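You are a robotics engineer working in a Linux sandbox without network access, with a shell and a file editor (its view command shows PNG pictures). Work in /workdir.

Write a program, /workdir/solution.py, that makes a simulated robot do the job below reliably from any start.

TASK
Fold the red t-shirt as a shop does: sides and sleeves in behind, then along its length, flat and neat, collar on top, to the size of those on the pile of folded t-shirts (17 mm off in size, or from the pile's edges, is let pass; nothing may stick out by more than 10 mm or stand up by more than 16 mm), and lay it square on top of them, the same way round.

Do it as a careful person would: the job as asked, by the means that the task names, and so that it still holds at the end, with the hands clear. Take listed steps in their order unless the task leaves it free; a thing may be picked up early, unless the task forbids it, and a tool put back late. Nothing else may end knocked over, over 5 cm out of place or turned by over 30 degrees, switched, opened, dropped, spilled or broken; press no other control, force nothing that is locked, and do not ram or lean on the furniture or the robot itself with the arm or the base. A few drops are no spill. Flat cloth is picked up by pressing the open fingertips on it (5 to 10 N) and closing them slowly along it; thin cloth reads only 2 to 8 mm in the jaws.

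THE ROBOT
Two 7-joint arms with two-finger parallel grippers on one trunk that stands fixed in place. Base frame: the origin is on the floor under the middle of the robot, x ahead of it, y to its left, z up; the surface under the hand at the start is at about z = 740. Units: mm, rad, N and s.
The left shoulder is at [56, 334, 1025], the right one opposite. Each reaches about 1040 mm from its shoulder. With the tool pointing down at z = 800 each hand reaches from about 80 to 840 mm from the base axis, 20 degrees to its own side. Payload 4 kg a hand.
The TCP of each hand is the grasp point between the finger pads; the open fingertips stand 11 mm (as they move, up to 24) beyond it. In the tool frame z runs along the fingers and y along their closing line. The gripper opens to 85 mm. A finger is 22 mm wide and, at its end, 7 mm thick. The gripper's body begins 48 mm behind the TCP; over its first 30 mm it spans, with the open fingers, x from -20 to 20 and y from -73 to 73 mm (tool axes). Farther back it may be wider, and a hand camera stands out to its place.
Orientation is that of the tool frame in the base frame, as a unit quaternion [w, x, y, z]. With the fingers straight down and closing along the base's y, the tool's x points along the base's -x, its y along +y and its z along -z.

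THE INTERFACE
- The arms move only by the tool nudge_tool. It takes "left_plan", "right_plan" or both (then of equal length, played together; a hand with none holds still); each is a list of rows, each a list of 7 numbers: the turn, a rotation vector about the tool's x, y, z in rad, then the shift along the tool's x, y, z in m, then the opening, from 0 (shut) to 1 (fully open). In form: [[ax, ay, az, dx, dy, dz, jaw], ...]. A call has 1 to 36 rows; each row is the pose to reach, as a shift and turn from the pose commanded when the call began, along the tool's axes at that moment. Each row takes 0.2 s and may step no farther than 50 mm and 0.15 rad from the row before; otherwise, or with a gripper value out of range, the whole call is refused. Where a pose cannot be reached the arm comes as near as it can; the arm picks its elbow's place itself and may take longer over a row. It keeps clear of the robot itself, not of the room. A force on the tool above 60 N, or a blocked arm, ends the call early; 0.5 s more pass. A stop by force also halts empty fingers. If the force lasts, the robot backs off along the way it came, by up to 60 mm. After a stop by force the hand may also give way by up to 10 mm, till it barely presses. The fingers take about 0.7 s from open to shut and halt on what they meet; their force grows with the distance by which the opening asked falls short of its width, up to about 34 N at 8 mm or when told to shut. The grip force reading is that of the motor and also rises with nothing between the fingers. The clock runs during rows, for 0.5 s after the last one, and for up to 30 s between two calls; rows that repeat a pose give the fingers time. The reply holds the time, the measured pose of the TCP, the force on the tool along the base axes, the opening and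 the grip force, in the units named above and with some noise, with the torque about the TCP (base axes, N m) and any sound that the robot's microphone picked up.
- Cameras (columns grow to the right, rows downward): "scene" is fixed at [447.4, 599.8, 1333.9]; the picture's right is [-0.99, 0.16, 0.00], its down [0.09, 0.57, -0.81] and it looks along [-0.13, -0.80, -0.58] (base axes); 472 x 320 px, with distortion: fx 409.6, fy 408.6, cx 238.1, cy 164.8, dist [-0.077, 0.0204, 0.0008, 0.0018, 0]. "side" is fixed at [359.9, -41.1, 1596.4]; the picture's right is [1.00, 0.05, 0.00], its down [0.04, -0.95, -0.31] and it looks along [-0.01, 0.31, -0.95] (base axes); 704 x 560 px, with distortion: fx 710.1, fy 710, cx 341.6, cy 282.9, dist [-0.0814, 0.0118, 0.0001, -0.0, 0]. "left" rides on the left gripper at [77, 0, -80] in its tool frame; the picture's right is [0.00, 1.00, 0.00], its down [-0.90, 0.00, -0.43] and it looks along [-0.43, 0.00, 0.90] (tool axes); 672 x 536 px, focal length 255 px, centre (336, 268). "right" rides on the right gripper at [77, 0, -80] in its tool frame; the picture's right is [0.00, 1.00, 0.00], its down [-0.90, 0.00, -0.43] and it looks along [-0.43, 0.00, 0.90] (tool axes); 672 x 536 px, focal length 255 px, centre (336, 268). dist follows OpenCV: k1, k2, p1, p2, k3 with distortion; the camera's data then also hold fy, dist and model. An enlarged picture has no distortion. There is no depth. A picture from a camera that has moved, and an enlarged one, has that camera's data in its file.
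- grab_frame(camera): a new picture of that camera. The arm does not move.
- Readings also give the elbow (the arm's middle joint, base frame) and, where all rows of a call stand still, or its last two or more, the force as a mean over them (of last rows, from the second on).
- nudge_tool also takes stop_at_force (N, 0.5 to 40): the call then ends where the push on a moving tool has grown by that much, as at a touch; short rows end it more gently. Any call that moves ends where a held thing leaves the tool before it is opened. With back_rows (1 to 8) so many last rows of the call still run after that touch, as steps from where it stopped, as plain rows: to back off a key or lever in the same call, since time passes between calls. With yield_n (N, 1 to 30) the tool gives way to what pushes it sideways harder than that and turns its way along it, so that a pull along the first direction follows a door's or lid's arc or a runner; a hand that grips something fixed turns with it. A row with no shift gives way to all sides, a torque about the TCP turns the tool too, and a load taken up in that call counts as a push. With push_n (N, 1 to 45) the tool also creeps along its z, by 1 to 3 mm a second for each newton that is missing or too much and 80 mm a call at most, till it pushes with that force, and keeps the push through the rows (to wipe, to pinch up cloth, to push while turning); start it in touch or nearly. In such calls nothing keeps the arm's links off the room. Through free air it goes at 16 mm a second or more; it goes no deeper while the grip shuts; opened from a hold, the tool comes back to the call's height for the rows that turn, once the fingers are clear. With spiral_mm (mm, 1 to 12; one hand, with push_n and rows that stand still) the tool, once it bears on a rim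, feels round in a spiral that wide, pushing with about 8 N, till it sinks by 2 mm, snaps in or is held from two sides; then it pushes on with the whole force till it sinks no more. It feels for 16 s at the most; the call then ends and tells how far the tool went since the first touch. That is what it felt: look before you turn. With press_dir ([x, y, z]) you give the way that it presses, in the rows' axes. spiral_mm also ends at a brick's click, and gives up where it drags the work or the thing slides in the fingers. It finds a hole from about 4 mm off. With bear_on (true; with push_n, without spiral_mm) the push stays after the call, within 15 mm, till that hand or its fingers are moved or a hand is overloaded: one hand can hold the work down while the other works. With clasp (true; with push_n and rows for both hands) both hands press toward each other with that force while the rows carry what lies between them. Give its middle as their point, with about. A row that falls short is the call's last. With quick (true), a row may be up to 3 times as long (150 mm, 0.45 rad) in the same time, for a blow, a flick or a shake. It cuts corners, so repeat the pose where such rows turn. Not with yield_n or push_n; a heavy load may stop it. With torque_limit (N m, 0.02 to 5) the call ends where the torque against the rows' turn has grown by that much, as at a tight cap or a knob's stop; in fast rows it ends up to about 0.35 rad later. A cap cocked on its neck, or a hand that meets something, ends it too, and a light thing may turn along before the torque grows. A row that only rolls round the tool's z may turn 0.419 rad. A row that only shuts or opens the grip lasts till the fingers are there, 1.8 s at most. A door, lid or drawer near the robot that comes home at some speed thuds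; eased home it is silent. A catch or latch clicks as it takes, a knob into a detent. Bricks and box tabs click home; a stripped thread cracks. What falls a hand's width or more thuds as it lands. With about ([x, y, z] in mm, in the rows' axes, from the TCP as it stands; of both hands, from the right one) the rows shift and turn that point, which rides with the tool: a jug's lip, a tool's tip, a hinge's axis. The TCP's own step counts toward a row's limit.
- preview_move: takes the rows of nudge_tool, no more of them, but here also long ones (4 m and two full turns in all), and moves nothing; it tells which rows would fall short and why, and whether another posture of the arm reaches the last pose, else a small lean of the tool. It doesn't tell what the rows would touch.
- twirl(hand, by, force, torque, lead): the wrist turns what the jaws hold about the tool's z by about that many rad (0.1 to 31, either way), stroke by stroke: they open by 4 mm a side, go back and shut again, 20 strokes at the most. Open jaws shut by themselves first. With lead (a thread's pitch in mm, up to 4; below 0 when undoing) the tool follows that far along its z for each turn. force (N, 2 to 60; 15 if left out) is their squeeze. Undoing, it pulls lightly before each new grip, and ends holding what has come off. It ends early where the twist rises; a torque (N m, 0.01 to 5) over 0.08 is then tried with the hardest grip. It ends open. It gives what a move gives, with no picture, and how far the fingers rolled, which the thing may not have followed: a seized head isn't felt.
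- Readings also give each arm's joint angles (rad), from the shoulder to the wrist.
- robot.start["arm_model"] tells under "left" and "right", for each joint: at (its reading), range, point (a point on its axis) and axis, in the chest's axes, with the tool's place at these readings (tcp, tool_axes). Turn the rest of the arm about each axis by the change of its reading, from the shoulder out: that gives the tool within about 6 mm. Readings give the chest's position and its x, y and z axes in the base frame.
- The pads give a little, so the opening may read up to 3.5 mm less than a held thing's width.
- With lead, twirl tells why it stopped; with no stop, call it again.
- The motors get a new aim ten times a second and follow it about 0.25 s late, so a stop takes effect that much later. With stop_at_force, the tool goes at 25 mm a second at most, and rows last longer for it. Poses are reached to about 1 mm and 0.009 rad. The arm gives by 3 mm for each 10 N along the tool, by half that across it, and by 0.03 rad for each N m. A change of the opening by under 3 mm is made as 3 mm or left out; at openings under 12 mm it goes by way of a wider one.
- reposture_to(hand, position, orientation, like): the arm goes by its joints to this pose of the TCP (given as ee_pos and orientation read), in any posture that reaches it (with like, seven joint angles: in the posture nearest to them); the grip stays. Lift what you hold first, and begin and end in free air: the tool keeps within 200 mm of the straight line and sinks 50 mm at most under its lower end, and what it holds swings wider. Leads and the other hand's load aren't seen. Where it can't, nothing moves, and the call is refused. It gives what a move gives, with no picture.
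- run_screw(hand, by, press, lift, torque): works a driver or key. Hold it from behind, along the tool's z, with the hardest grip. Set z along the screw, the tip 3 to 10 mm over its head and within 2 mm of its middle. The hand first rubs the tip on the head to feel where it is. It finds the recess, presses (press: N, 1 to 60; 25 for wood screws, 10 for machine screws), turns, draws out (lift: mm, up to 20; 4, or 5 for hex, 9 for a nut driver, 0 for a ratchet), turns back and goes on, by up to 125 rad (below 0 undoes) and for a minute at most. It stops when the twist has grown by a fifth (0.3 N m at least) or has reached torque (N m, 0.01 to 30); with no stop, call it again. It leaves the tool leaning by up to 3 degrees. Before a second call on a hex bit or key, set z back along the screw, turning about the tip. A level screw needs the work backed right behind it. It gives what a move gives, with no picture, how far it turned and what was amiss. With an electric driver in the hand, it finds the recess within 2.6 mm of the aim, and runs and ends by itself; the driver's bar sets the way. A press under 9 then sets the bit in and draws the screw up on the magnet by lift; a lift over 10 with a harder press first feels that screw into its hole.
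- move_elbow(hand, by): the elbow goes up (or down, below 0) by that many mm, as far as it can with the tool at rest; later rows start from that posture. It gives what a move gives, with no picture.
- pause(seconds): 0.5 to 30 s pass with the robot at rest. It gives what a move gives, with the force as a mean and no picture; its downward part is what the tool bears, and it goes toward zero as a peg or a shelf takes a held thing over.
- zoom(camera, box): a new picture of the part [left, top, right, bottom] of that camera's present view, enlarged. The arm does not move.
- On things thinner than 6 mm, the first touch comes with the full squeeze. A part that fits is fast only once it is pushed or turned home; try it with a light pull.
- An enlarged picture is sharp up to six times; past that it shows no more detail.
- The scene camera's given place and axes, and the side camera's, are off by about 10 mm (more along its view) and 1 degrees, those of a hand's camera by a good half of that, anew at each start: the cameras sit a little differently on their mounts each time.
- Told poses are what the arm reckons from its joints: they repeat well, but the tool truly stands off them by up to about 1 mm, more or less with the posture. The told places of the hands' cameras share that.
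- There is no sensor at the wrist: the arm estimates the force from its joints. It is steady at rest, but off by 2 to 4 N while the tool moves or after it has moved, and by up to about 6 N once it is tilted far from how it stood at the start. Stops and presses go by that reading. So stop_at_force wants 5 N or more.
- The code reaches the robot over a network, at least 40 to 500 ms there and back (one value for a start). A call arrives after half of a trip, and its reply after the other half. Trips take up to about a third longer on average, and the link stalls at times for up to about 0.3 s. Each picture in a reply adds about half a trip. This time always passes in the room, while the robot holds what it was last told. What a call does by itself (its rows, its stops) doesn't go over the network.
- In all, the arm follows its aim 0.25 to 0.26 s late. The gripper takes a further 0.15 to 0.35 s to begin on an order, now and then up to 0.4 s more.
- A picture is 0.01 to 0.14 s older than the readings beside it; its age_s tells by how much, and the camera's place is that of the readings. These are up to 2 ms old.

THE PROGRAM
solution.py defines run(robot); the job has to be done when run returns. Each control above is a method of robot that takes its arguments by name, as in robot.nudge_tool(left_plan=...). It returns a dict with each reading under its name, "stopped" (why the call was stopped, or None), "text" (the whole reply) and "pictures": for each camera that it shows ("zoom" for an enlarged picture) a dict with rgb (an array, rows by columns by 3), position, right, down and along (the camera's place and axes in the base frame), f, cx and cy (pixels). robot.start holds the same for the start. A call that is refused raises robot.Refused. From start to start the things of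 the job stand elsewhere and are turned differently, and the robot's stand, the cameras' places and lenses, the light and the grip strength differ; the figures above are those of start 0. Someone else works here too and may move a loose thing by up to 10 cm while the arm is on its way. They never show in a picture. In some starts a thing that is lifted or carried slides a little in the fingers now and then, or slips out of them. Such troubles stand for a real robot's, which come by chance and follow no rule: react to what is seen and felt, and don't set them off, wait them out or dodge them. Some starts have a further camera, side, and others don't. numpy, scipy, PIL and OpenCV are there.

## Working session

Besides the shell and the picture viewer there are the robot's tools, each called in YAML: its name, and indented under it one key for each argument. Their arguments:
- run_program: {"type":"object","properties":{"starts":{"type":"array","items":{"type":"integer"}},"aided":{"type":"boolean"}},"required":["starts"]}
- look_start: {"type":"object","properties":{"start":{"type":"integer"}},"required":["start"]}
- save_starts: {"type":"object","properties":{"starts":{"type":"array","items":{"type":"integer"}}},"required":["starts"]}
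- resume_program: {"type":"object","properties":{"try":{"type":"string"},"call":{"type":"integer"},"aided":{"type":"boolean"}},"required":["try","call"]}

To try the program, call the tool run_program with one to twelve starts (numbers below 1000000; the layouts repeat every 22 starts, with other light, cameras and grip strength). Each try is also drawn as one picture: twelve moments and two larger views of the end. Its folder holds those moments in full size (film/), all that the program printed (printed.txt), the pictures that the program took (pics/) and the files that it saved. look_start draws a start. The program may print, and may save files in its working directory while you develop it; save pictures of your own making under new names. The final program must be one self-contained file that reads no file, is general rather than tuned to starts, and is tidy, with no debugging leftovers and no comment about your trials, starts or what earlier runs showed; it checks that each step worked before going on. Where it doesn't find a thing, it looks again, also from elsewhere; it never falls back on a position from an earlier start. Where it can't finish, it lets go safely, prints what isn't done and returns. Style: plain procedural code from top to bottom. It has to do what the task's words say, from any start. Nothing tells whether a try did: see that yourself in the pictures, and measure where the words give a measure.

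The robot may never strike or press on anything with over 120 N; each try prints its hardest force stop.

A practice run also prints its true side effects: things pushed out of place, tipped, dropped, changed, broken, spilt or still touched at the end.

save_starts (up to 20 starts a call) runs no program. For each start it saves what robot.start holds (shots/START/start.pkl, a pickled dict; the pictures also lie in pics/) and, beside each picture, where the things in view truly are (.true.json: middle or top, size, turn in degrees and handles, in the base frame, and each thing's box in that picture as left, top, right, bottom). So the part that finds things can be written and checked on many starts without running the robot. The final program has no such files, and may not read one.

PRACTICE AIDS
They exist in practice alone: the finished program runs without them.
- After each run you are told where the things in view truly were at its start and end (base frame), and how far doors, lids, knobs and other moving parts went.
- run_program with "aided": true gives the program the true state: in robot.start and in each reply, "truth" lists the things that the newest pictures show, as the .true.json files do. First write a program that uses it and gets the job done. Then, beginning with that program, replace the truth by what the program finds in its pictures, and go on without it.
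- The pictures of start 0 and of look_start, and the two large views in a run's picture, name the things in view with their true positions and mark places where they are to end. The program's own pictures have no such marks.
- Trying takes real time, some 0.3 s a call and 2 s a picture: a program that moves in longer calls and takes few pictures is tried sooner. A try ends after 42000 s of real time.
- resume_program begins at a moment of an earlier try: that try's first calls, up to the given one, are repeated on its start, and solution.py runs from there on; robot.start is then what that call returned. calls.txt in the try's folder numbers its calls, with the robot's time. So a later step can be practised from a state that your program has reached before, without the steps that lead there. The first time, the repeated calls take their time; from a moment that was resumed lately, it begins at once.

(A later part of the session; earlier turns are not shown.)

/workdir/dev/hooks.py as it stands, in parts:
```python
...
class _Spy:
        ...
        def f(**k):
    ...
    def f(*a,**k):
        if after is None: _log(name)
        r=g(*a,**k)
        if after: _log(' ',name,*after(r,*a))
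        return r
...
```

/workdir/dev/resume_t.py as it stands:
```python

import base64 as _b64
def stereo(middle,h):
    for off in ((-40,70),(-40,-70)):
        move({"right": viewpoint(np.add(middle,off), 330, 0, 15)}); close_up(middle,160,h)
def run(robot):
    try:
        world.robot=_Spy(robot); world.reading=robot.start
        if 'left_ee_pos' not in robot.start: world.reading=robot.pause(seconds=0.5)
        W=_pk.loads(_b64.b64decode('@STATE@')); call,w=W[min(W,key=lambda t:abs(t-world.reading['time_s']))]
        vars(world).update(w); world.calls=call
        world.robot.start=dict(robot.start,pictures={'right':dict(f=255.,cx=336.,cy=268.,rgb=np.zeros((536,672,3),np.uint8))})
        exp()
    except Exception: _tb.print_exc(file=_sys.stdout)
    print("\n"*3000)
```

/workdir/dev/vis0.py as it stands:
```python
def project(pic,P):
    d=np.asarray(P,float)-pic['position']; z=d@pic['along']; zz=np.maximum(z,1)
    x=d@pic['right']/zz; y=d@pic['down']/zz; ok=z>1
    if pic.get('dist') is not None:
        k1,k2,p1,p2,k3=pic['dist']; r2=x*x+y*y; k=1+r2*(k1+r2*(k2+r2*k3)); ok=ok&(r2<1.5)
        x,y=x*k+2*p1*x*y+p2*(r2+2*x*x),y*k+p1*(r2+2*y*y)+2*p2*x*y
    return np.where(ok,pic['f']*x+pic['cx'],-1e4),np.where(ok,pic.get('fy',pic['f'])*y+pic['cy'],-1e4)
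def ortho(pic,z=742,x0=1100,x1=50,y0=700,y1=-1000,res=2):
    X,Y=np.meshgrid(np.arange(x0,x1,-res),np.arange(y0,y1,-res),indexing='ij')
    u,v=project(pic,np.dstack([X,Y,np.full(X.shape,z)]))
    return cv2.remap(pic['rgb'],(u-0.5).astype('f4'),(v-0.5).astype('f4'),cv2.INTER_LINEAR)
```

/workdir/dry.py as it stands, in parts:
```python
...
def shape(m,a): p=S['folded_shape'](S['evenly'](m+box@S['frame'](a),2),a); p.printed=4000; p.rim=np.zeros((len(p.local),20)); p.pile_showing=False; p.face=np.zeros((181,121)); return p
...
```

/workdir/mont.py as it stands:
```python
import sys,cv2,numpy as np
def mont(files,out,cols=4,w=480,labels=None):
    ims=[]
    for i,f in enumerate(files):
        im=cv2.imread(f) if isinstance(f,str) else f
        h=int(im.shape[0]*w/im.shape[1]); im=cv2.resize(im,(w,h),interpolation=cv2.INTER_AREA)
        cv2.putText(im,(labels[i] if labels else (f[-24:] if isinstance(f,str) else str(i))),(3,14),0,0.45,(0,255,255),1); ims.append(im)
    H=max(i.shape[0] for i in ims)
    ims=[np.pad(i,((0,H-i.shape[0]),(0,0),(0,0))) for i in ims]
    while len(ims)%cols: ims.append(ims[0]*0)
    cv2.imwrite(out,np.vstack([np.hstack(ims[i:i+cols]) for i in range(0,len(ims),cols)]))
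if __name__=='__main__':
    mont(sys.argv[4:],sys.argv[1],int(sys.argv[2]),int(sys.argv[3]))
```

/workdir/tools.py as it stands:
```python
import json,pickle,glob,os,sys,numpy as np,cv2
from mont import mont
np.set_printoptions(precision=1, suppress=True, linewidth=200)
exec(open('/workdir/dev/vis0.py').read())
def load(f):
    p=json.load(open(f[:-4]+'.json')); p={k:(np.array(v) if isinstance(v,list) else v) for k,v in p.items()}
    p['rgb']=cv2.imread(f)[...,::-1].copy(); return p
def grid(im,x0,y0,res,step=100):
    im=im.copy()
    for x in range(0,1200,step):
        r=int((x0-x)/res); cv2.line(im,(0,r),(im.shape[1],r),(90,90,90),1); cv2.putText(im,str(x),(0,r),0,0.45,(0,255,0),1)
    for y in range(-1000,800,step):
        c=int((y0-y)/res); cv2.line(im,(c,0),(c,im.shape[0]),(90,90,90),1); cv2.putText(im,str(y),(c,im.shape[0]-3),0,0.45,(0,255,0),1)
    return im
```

View /workdir/runs/050_start440/film.png

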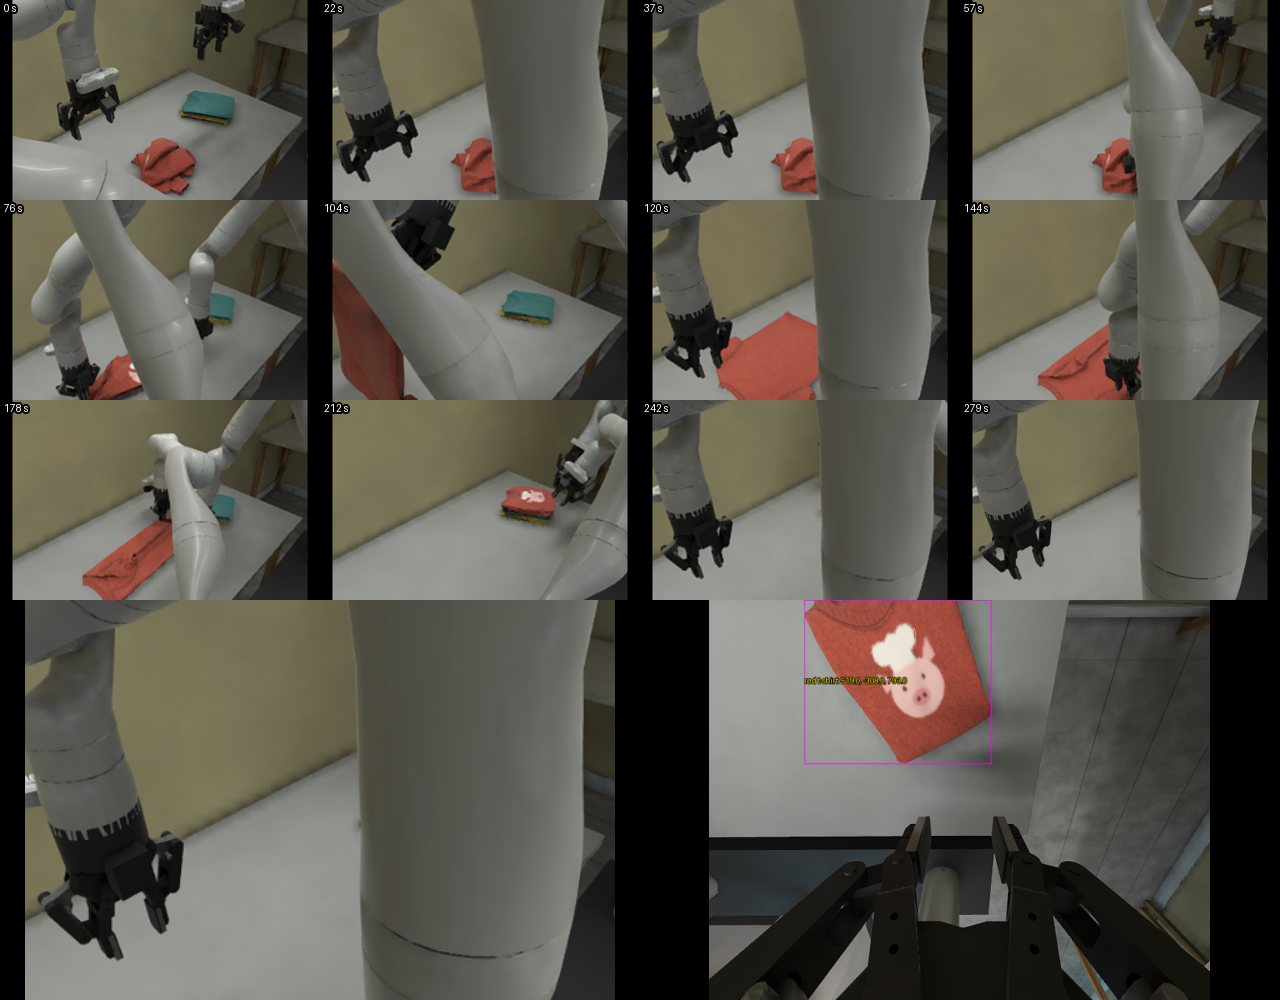

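```bash
cd /workdir && cat > chk.py <<'EOF'
# chk.py GLOB [start=x,y,turn ...] : end state of hook-free tries, measured against the true pile
from tools import *
import re,types
S={}; exec(''.join(open(f).read() for f in sorted(glob.glob('src/[a-z]_*.py'))),S); w=S['world']; w.log=lambda *a:None
P=eval(re.search(r'_PILES=(.*)',open('dev/hooks.py').read())[1])
moved={int(a.split('=')[0]):[float(x) for x in a.split('=')[1].split(',')] for a in sys.argv[2:]}
ims=[];lab=[]
for d in sorted(glob.glob('runs/'+sys.argv[1])):
    n=int(d.split('start')[1]); p0=np.array(P[n%22]); pe=np.array(moved[n])+[0,0,90] if n in moved else p0
    Z=sorted(glob.glob(d+'/pics/*zoom.png'),key=lambda s:int(re.findall(r'\d+',s)[-1]))
    J=[json.load(open(f[:-4]+'.json')) for f in Z]; h=[j['position'][2]-740 for j in J]
    i=next(i for i in range(len(Z)) if h[i]<345)
    w.correction=np.zeros(6); w.left=np.inf
    w.correction=S['camera_correction']([load(f) for f in Z[i:i+4]],p0[:2])
    k=max(i for i in range(len(Z)) if h[i]<345)
    top=load(Z[-1] if k<len(Z)-1 else Z[k-2])
    s=S['red_shirt'](top,pe[:2],180,62); S['find_shirt']=lambda *a:s
    q=S['find_packet'](pe[:2],pe[2],42); ax=S['frame'](pe[2]); l=(q.outline-pe[:2])@ax.T
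    s2=S['red_shirt'](load(Z[k-2]),np.array(J[k]['position'][:2])+[40,70],180,62)
    H,c=S['relief']([load(Z[k-1]),load(Z[k])],s2.outline.mean(0),150,32)
    inner=cv2.fillPoly(np.zeros_like(H),[(s2.outline-c).astype(np.int32)],1); E=cv2.erode(H*inner,np.ones((9,9),np.uint8))
    print(n,'L%d'%(n%22),'size',q.size.round(),'edges over pile (fold,right,collar,left)',(np.r_[-l.min(0),l.max(0)]-[114.5,94.5]*2).round(),'turn %.1f'%(q.angle-pe[2]),'thick med/max',np.median(E[E>0])-10,int(E.max())-10,'pleat %.3f'%cv2.blur(np.minimum(q.face,.1),(3,101))[50:-50].max())
    im,c0=S['top_view'](top,pe[:2],200,62)
    v,u=np.mgrid[140:-140:-1,125:-125:-1]; m=(pe[:2]+np.dstack([v,u])@ax-c0).astype(np.float32)
    a=cv2.remap(im,m,None,1)[...,::-1].copy(); cv2.rectangle(a,(30,25),(220,255),(0,255,0),1)
    m=(s2.outline.mean(0)+np.dstack([v,u])@ax-c).astype(np.float32)
    b=cv2.applyColorMap(np.clip(cv2.remap(H*inner,m,None,0).astype(int)*5,0,255).astype(np.uint8),cv2.COLORMAP_TURBO)
    ims+=[a,b]; lab+=[str(n),'']
mont(ims,'tmp/m.jpg',8,240,lab)
EOF
python3 chk.py '050*' 444=565,-525,-59 449=576,-472,-107
```

```text
440 L0 size [235. 190.] edges over pile (fold,right,collar,left) [ 8.  3.  1. -3.] turn 1.3 thick med/max 20.0 34 pleat 0.050
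441 L1 size [230. 202.] edges over pile (fold,right,collar,left) [ 7.  4. -4.  9.] turn 2.2 thick med/max 22.0 30 pleat 0.047
442 L2 size [233. 186.] edges over pile (fold,right,collar,left) [ 5. -5. -1.  4.] turn 1.7 thick med/max 24.0 32 pleat 0.048
443 L3 size [235. 196.] edges over pile (fold,right,collar,left) [ 6.  7. -1.  1.] turn 1.6 thick med/max 24.0 34 pleat 0.044
444 L4 size [238. 199.] edges over pile (fold,right,collar,left) [14.  5. -3.  6.] turn 1.9 thick med/max 26.0 40 pleat 0.051
445 L5 size [229. 197.] edges over pile (fold,right,collar,left) [-2.  5.  3.  3.] turn 0.6 thick med/max 18.0 26 pleat 0.049
446 L6 size [234. 191.] edges over pile (fold,right,collar,left) [ 7.  2. -3.  0.] turn -0.9 thick med/max 22.0 30 pleat 0.047
447 L7 size [233. 199.] edges over pile (fold,right,collar,left) [-2.  4.  5.  7.] turn 0.9 thick med/max 20.0 32 pleat 0.046
448 L8 size [233. 194.] edges over pile (fold,right,collar,left) [ 6. -1. -0.  6.] turn 1.7 thick med/max 22.0 28 pleat 0.045
449 L9 size [226. 199.] edges over pile (fold,right,collar,left) [ 4.  9. -8.  1.] turn -0.9 thick med/max 20.0 26 pleat 0.052
450 L10 size [238. 192.] edges over pile (fold,right,collar,left) [ 5.  3.  3. -1.] turn -0.6 thick med/max 22.0 30 pleat 0.051
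451 L11 size [237. 198.] edges over pile (fold,right,collar,left) [2. 9. 4. 0.] turn -1.1 thick med/max 20.0 26 pleat 0.048
```

View /workdir/tmp/m.jpg

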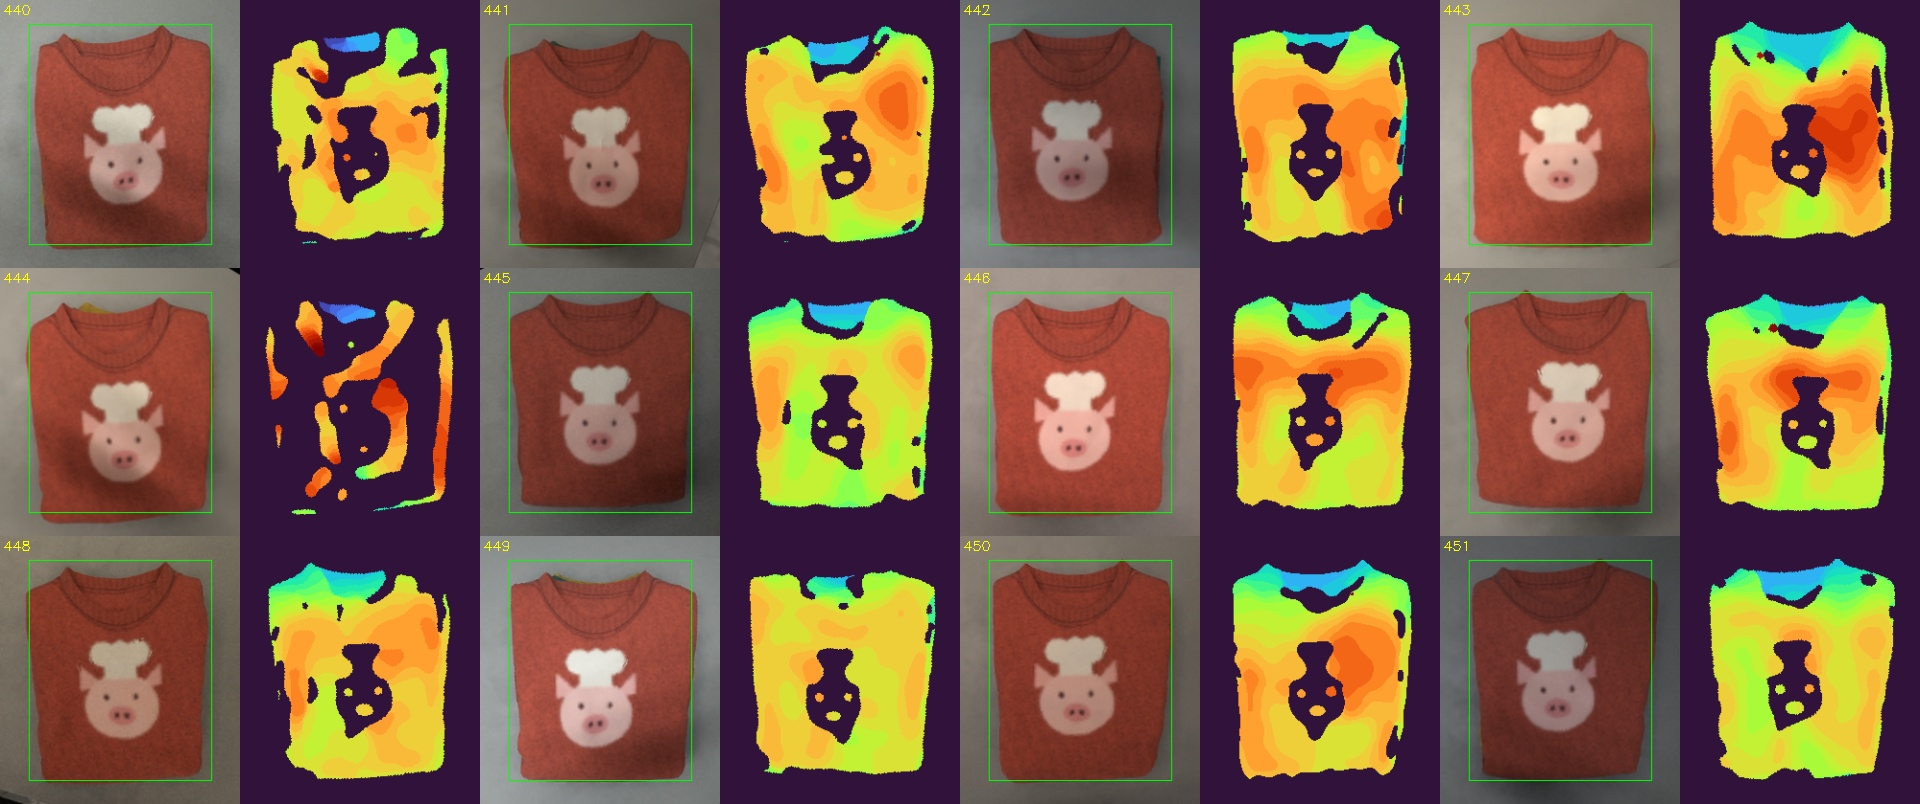

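```bash
cd /workdir && cat > zs.py <<'EOF'
from tools import *
import re
Z=sorted(glob.glob('runs/'+sys.argv[1]+'/pics/*zoom.png'),key=lambda s:int(re.findall(r'\d+',s)[-1]))[int(sys.argv[2]):int(sys.argv[3])]
mont(Z,sys.argv[4] if len(sys.argv)>4 else 'tmp/m.jpg',8,240,[re.findall(r'\d+',s)[-1] for s in Z]); print(len(Z))
EOF
python3 zs.py 050_start443 6 60; python3 zs.py 050_start444 6 80 tmp/m2.jpg
```

```text
37
62
```

View /workdir/tmp/m.jpg

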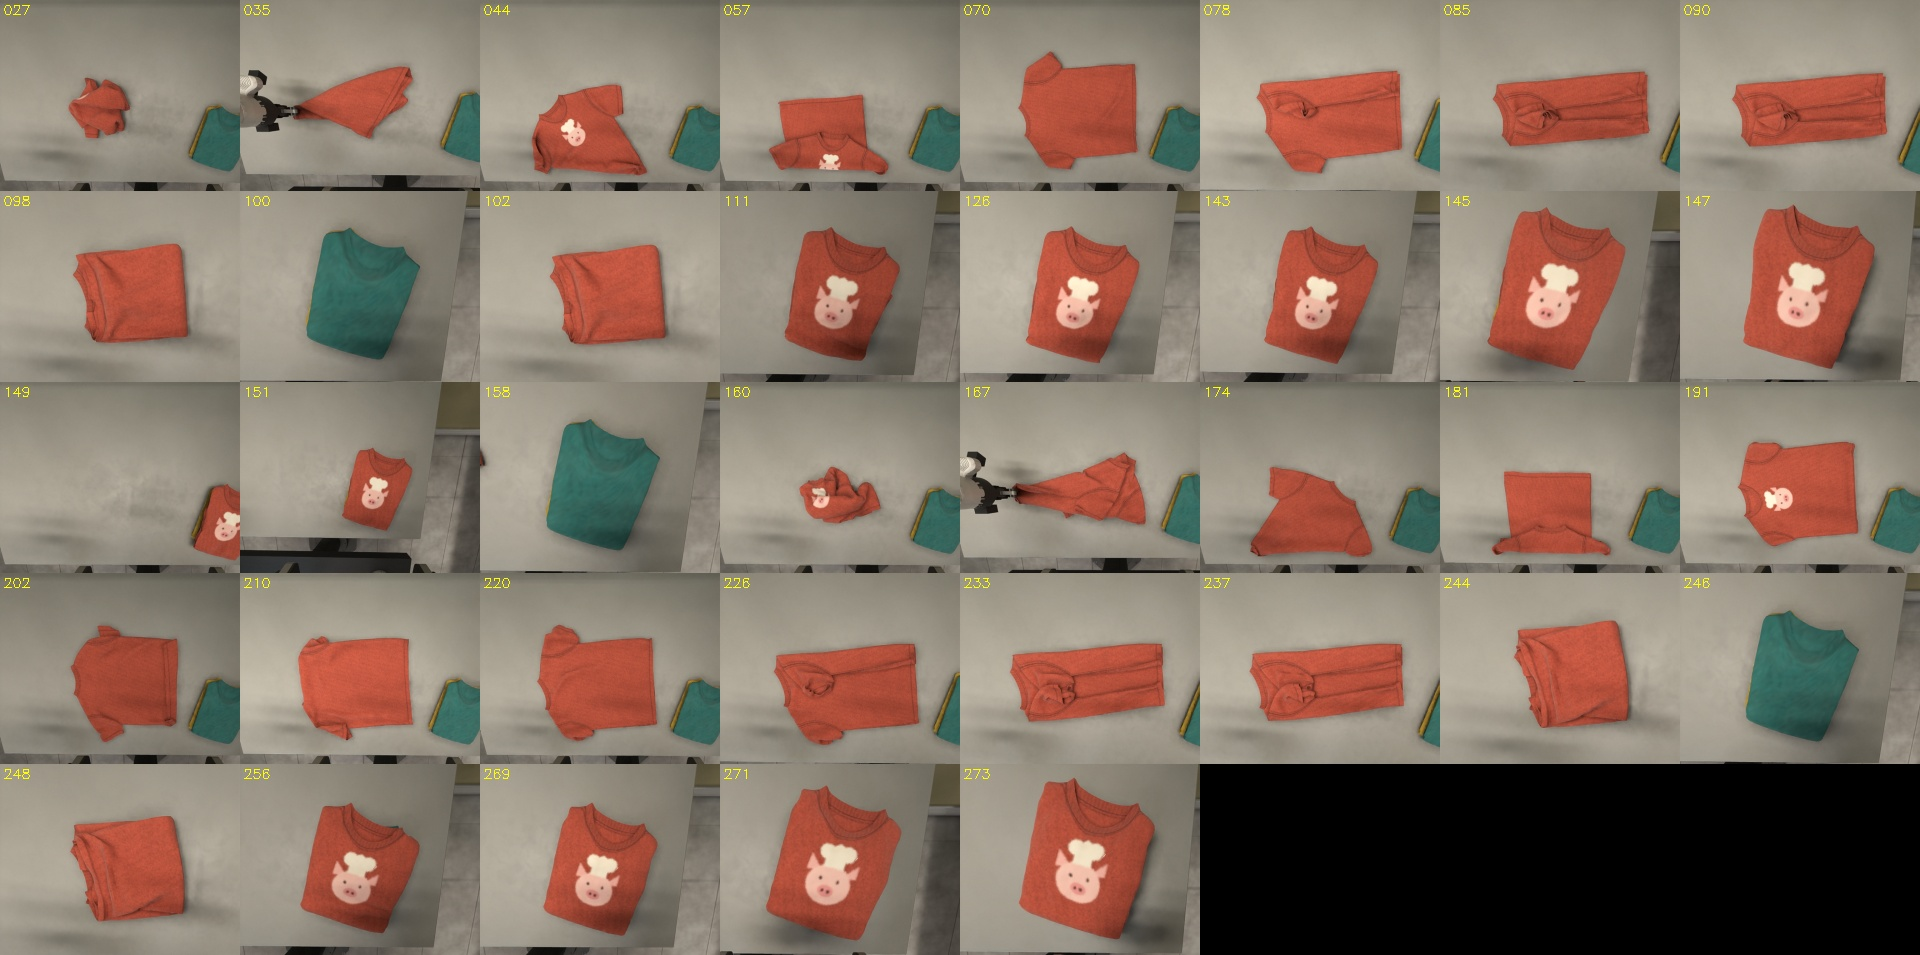

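View /workdir/tmp/m2.jpg

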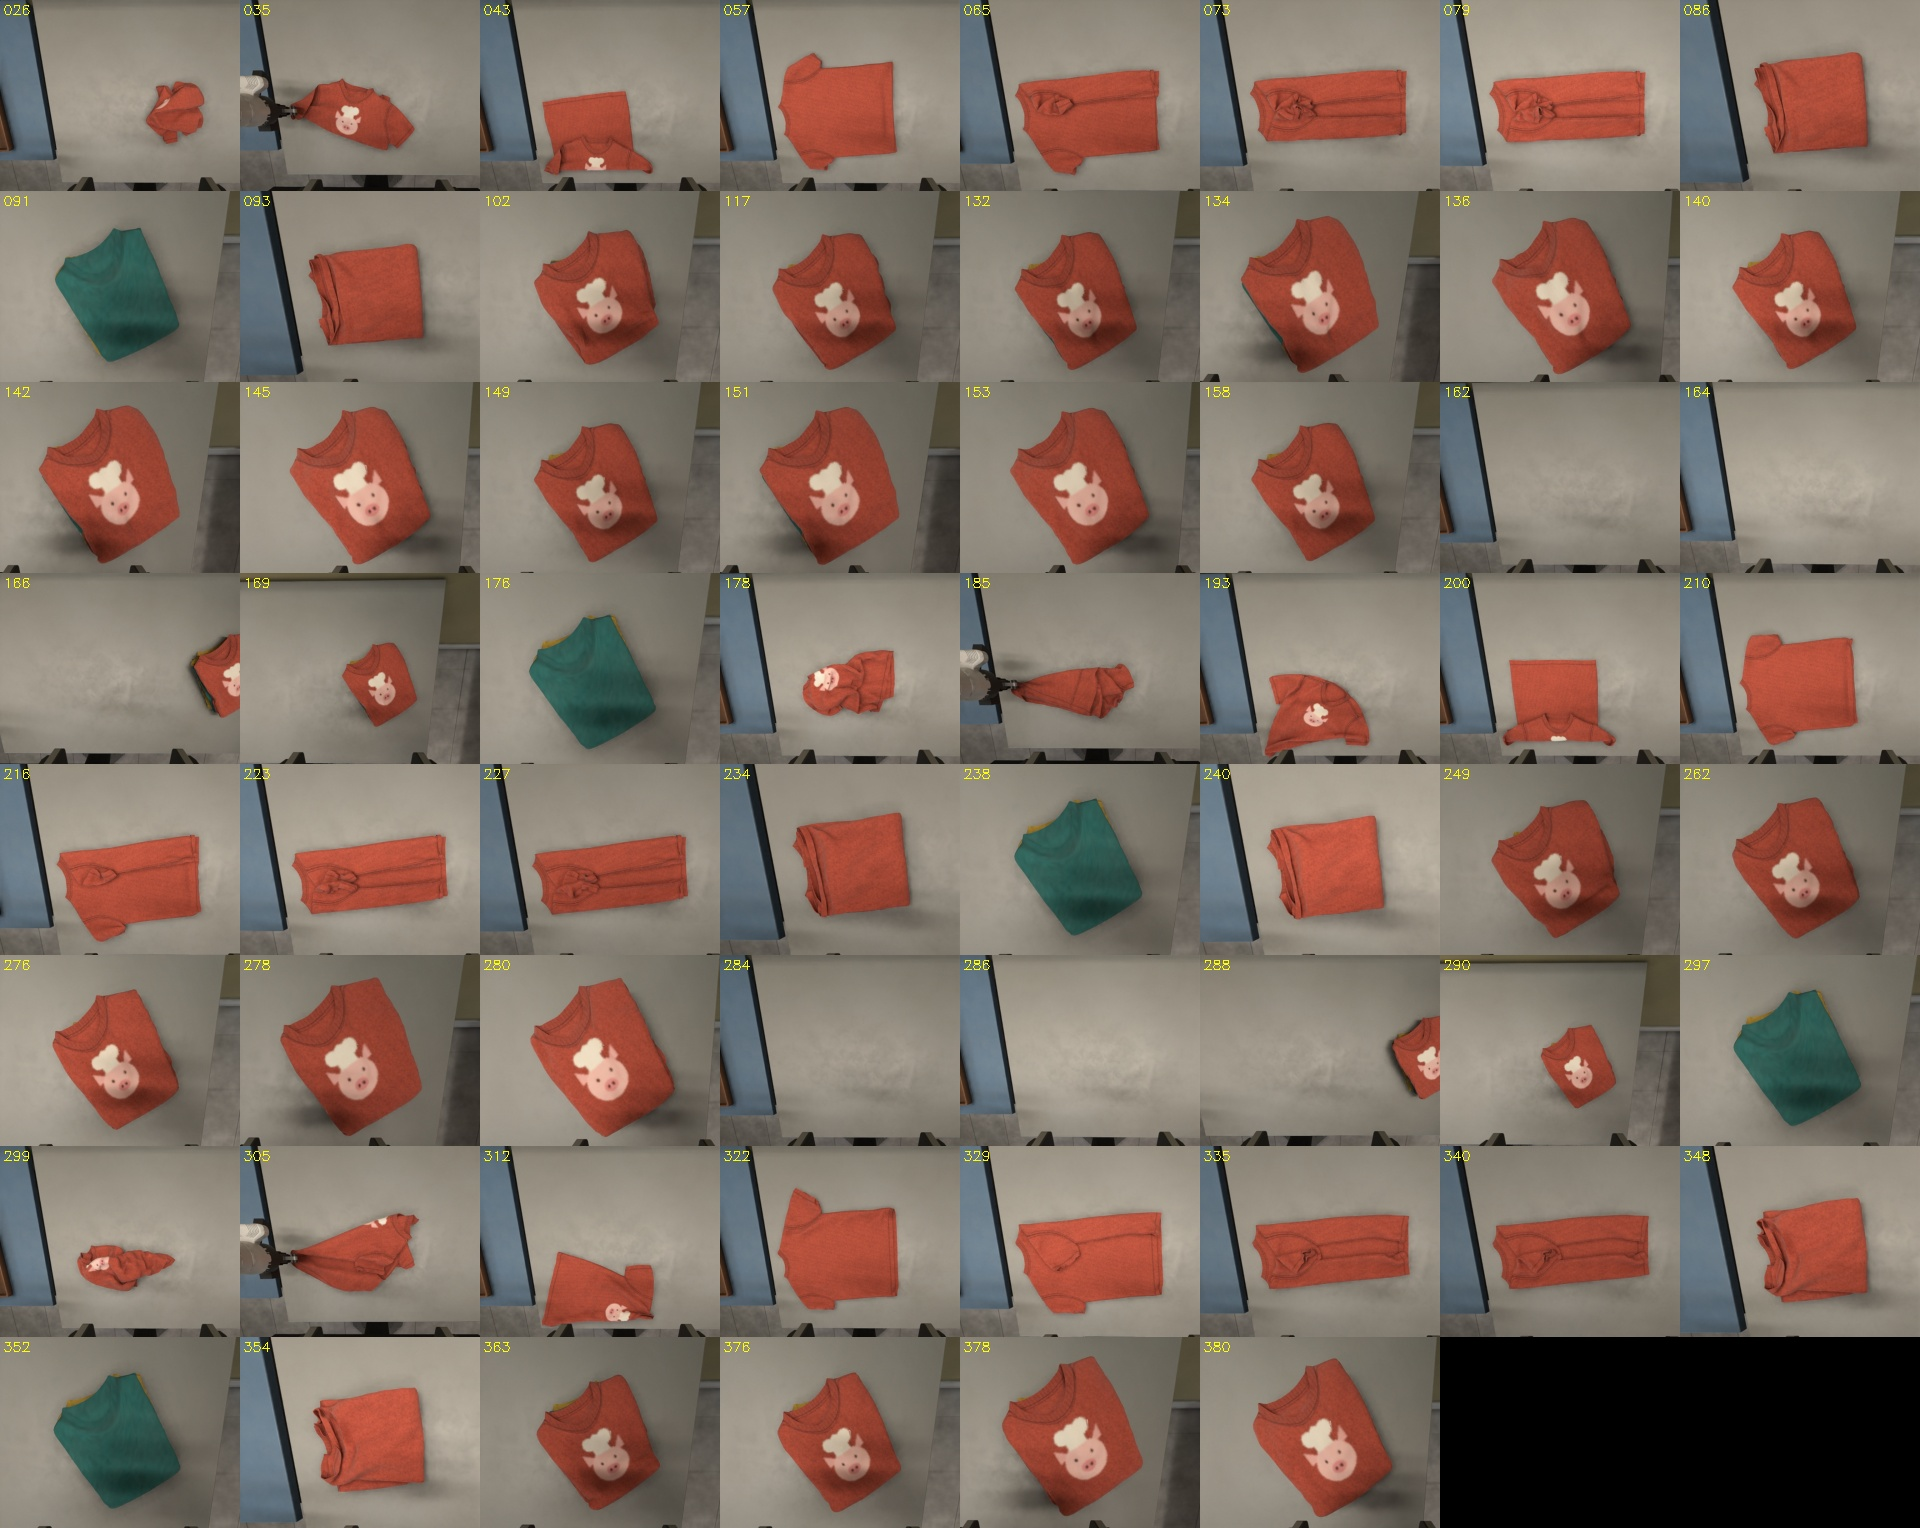

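```bash
cd /workdir && cat > st.py <<'EOF'
# st.py GLOB : every view of the packet on the pile in hook-free tries
from tools import *
import re
S={}; exec(''.join(open(f).read() for f in sorted(glob.glob('src/[a-z]_*.py'))),S); w=S['world']; w.log=lambda *a:None
P=eval(re.search(r'_PILES=(.*)',open('dev/hooks.py').read())[1])
ims=[];lab=[]
for d in sorted(glob.glob('runs/'+sys.argv[1])):
    n=int(d.split('start')[1]); pe=np.array(P[n%22])
    Z=sorted(glob.glob(d+'/pics/*zoom.png'),key=lambda s:int(re.findall(r'\d+',s)[-1]))
    J=[json.load(open(f[:-4]+'.json')) for f in Z]; h=[j['position'][2]-740 for j in J]
    i=next(i for i in range(len(Z)) if h[i]<345)
    w.correction=np.zeros(6); w.left=np.inf
    w.correction=S['camera_correction']([load(f) for f in Z[i:i+4]],pe[:2]); o=[]
    for k in range(i+4,len(Z)):
        p=load(Z[k]); c=p['position']+p['along']*0; ray=p['along']+p['right']*(p['rgb'].shape[1]/2-p['cx'])/p['f']+p['down']*(p['rgb'].shape[0]/2-p['cy'])/p['f']; m=(c+ray*(780-c[2])/ray[2])[:2]
        t=S['pile_in'](p,m,190)
        if t is not None and h[k]<400 and t.size.prod()>38000: pe=np.r_[t.middle,t.angle]; continue
        if not 345<h[k]<440: continue
        on=h[k]>400
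        s=S['red_shirt'](p,m,190,62 if on else 20)
        if s is None: continue
        S['find_shirt']=lambda *a:s
        q=S['find_packet'](m,pe[2] if on else 95,42); ax=S['frame'](pe[2]); l=(q.outline-pe[:2])@ax.T
        o.append(('on ' if on else 'T ')+str(q.size.astype(int).tolist())+(str((np.r_[-l.min(0),l.max(0)]-[114.5,94.5]*2).round().astype(int).tolist()) if on else ''))
        if on and str(n) in sys.argv[2:]:
            im,c0=S['top_view'](p,pe[:2],200,62)
            v,u=np.mgrid[140:-140:-1,125:-125:-1]; mm=(pe[:2]+np.dstack([v,u])@ax-c0).astype(np.float32)
            a=cv2.remap(im,mm,None,1)[...,::-1].copy(); cv2.rectangle(a,(30,25),(220,255),(0,255,0),1); ims.append(a); lab.append('%d:%s'%(n,re.findall(r'\d+',Z[k])[-1]))
    print(n,' '.join(o).replace(', ',','))
if ims: mont(ims,'tmp/m.jpg',8,240,lab)
EOF
python3 st.py '050*' 443 444
```

```text
440 T [215,178] T [215,178] on [229,193][1,6,-2,-1] on [235,190][5,4,1,-3]
441 T [214,182] T [214,182] on [222,211][3,14,-12,8] on [230,202][5,6,-4,7]
442 T [215,181] T [215,180] on [229,194][1,0,-1,5] on [232,186][2,-6,1,3]
443 T [221,184] T [220,183] on [240,199][8,6,4,4] on [244,192][10,2,6,1] on [246,190][12,1,6,1] T [218,196] T [217,196] on [226,204][1,9,0,6] on [235,195][5,6,2,2]
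444 T [220,184] T [221,185] on [239,223][9,22,0,13] on [245,214][14,7,3,19] on [247,200][16,1,3,10] on [245,202][16,1,2,13] on [246,202][17,1,3,13] on [246,204][17,1,3,14] T [221,185] T [220,185] on [238,221][4,19,5,14] on [246,206][8,9,9,9] on [246,200][8,4,9,7] T [229,187] T [229,187] on [229,205][7,11,-6,6] on [238,199][11,5,-2,5]
445 T [217,180] T [217,181] on [220,203][-6,8,-3,6] on [229,196][-4,5,3,3]
446 T [222,181] T [223,181] on [226,200][3,8,-4,2] on [234,191][4,3,-1,-1]
447 T [212,177] T [213,176] on [224,202][-5,5,2,8] on [232,198][-2,5,6,5]
448 T [215,178] T [215,178] on [224,199][2,1,-5,9] on [232,193][4,-1,0,6]
449 T [218,183] T [218,183] on [221,207][-1,12,-9,6] on [225,198][2,11,-7,-2] on [226,199][-14,68,8,-59]
450 T [217,178] T [216,178] on [229,197][-3,8,0,1] on [238,191][2,4,3,-2]
451 T [218,176] T [217,176] on [229,205][-3,13,1,3] on [236,197][1,9,5,0]
```

View /workdir/tmp/m.jpg

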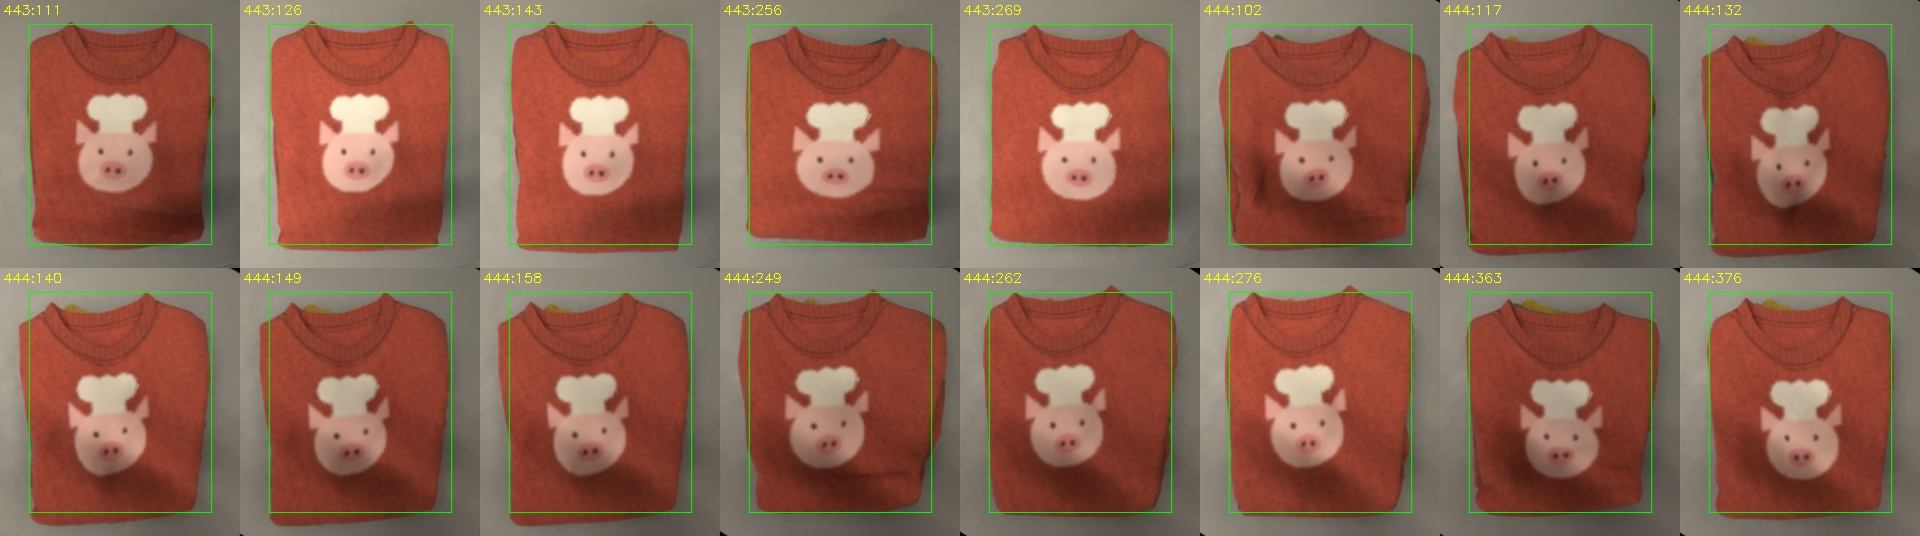

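```bash
cd /workdir && for d in runs/049* runs/048* runs/047*; do echo $d $(grep -A0 "relief" $d/printed.txt | tail -1 | sed 's/.*relief//') $(grep truth $d/printed.txt | tail -1 | grep -o "top [0-9]*"); done; cat > tmp/e.py <<'EOF'
from tools import *
import re
S={}; exec(''.join(open(f).read() for f in sorted(glob.glob('src/[a-z]_*.py'))),S); w=S['world']; w.log=lambda *a:None
P=eval(re.search(r'_PILES=(.*)',open('dev/hooks.py').read())[1])
for d in sorted(glob.glob('runs/050*')):
    n=int(d.split('start')[1]); pe=np.array(P[n%22])
    Z=sorted(glob.glob(d+'/pics/*zoom.png'),key=lambda s:int(re.findall(r'\d+',s)[-1]))
    J=[json.load(open(f[:-4]+'.json')) for f in Z]; h=[j['position'][2]-740 for j in J]
    i=next(i for i in range(len(Z)) if h[i]<345)
    w.correction=np.zeros(6); w.left=np.inf
    w.correction=S['camera_correction']([load(f) for f in Z[i:i+4]],pe[:2])
    ks=[k for k in range(i+4,len(Z)) if h[k]<345][1::2]
    for k in ks:
        m=np.array(J[k]['position'][:2])+[40,70]; o=[]
        for dx in (-1.5,-1,-.5,0,.5,1,1.5):
            a,b=load(Z[k-1]),load(Z[k]); b['position']=b['position']+[dx,0,0]
            H,c=S['relief']([a,b],m,90,32); o.append(np.count_nonzero(H)//324)
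        print(n,k,o,J[k-1].get('age_s'),J[k].get('age_s'))
EOF
python3 tmp/e.py; grep -n "" runs/050_start443/calls.txt | sed -n '80,110p' | cut -c1-60; cat rs.py; ls dev
```

```text
runs/049_start104 23840 22.0 28 top 809
runs/049_start113 22541 18.0 26 top 813
runs/049_start118 25702 20.0 30 top 813
runs/049_start138 22965 22.0 28 top 810
runs/049_start143 22276 16.0 28 top 815
runs/049_start147 21966 22.0 30 top 814
runs/049_start152 21479 20.0 30 top 812
runs/049_start154 21948 20.0 26 top 809
runs/049_start155 25545 20.0 28 top 812
runs/049_start156 24417 20.0 26 top 811
runs/049_start158 23143 22.0 28 top 811
runs/049_start168 12852 18.0 28 top 810
runs/048_start107 20978 20.0 30 top 814
runs/047_start107 top 814
440 19 [np.int64(20), np.int64(25), np.int64(42), np.int64(67), np.int64(76), np.int64(78), np.int64(79)] 0.029 0.024
441 19 [np.int64(38), np.int64(67), np.int64(81), np.int64(84), np.int64(85), np.int64(84), np.int64(80)] 0.027 0.042
442 19 [np.int64(54), np.int64(74), np.int64(80), np.int64(82), np.int64(81), np.int64(79), np.int64(71)] 0.043 0.032
443 21 [np.int64(49), np.int64(73), np.int64(82), np.int64(86), np.int64(86), np.int64(85), np.int64(80)] 0.014 0.019
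443 42 [np.int64(67), np.int64(81), np.int64(85), np.int64(87), np.int64(85), np.int64(78), np.int64(60)] 0.015 0.019
444 20 [np.int64(21), np.int64(24), np.int64(28), np.int64(37), np.int64(65), np.int64(76), np.int64(80)] 0.016 0.02
444 23 [np.int64(25), np.int64(26), np.int64(29), np.int64(37), np.int64(65), np.int64(78), np.int64(81)] 0.017 0.021
444 26 [np.int64(24), np.int64(27), np.int64(32), np.int64(45), np.int64(69), np.int64(79), np.int64(82)] 0.017 0.02
444 48 [np.int64(20), np.int64(23), np.int64(27), np.int64(46), np.int64(74), np.int64(80), np.int64(82)] 0.02 0.023
444 67 [np.int64(22), np.int64(24), np.int64(26), np.int64(31), np.int64(52), np.int64(72), np.int64(78)] 0.032 0.015
445 19 [np.int64(41), np.int64(67), np.int64(79), np.int64(82), np.int64(83), np.int64(81), np.int64(77)] 0.044 0.035
446 20 [np.int64(52), np.int64(76), np.int64(83), np.int64(85), np.int64(84), np.int64(81), np.int64(75)] 0.027 0.039
447 19 [np.int64(53), np.int64(74), np.int64(82), np.int64(84), np.int64(83), np.int64(81), np.int64(71)] 0.051 0.023
448 19 [np.int64(72), np.int64(78), np.int64(79), np.int64(79), np.int64(72), np.int64(49), np.int64(32)] 0.039 0.043
449 20 [np.int64(46), np.int64(73), np.int64(82), np.int64(85), np.int64(85), np.int64(83), np.int64(78)] 0.014 0.042
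450 19 [np.int64(70), np.int64(80), np.int64(84), np.int64(84), np.int64(83), np.int64(75), np.int64(51)] 0.115 0.105
451 19 [np.int64(63), np.int64(77), np.int64(81), np.int64(83), np.int64(82), np.int64(78), np.int64(61)] 0.029 0.027
80:80 257.5 s nudge_tool
81:81 259.1 s nudge_tool
82:82 264.4 s nudge_tool
83:83 264.7 s zoom
84:84 267.6 s nudge_tool
85:85 275.7 s nudge_tool
86:86 278.1 s nudge_tool
87:87 280.2 s nudge_tool
88:88 288.2 s nudge_tool
89:89 289.8 s nudge_tool
90:90 291.3 s nudge_tool
91:91 299.4 s nudge_tool
92:92 307.3 s nudge_tool
93:93 311.3 s nudge_tool
94:94 313.9 s nudge_tool
95:95 314.2 s zoom
96:96 317.3 s nudge_tool
97:97 325.4 s nudge_tool
98:98 327.7 s nudge_tool
99:99 330.0 s nudge_tool
100:100 338.0 s nudge_tool
101:101 339.6 s nudge_tool
102:102 341.1 s nudge_tool
103:103 349.2 s nudge_tool
104:104 357.2 s nudge_tool
105:105 361.2 s nudge_tool
106:106 363.7 s nudge_tool
107:107 367.2 s reposture_to
108:108 368.9 s nudge_tool
109:109 369.2 s zoom
110:110 370.8 s nudge_tool
# rs.py DEVFILE RUN:CALL... : build solution.py that resumes with the saved world and runs dev/DEVFILE.py's exp()
import sys,pickle,base64,os
W={}
for a in sys.argv[2:]:
    run,call=a.split(':'); call=int(call)
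    t=[float(l.split()[1]) for l in open(f'runs/{run}/calls.txt') if l.split()[0]==str(call)][0]
    W[t]=(call,pickle.load(open(f'runs/{run}/world.pkl','rb'))[call])
src=open('dev/resume_t.py').read().replace('@STATE@',base64.b64encode(pickle.dumps(W)).decode())+'\n'+open(f'dev/{sys.argv[1]}.py').read()
open('dev/_r.py','w').write(src); os.system('./mk.sh _r')
_r.py
e1.py
e10.py
e11.py
e2.py
e3.py
e4.py
e5.py
e6.py
e7.py
e8.py
e9.py
f1.py
f2.py
f3.py
f4.py
g1.py
hooks.py
lib0.py
lib1.py
piles.json
resume_t.py
s1.py
s2.py
vis0.py
x1.py
```

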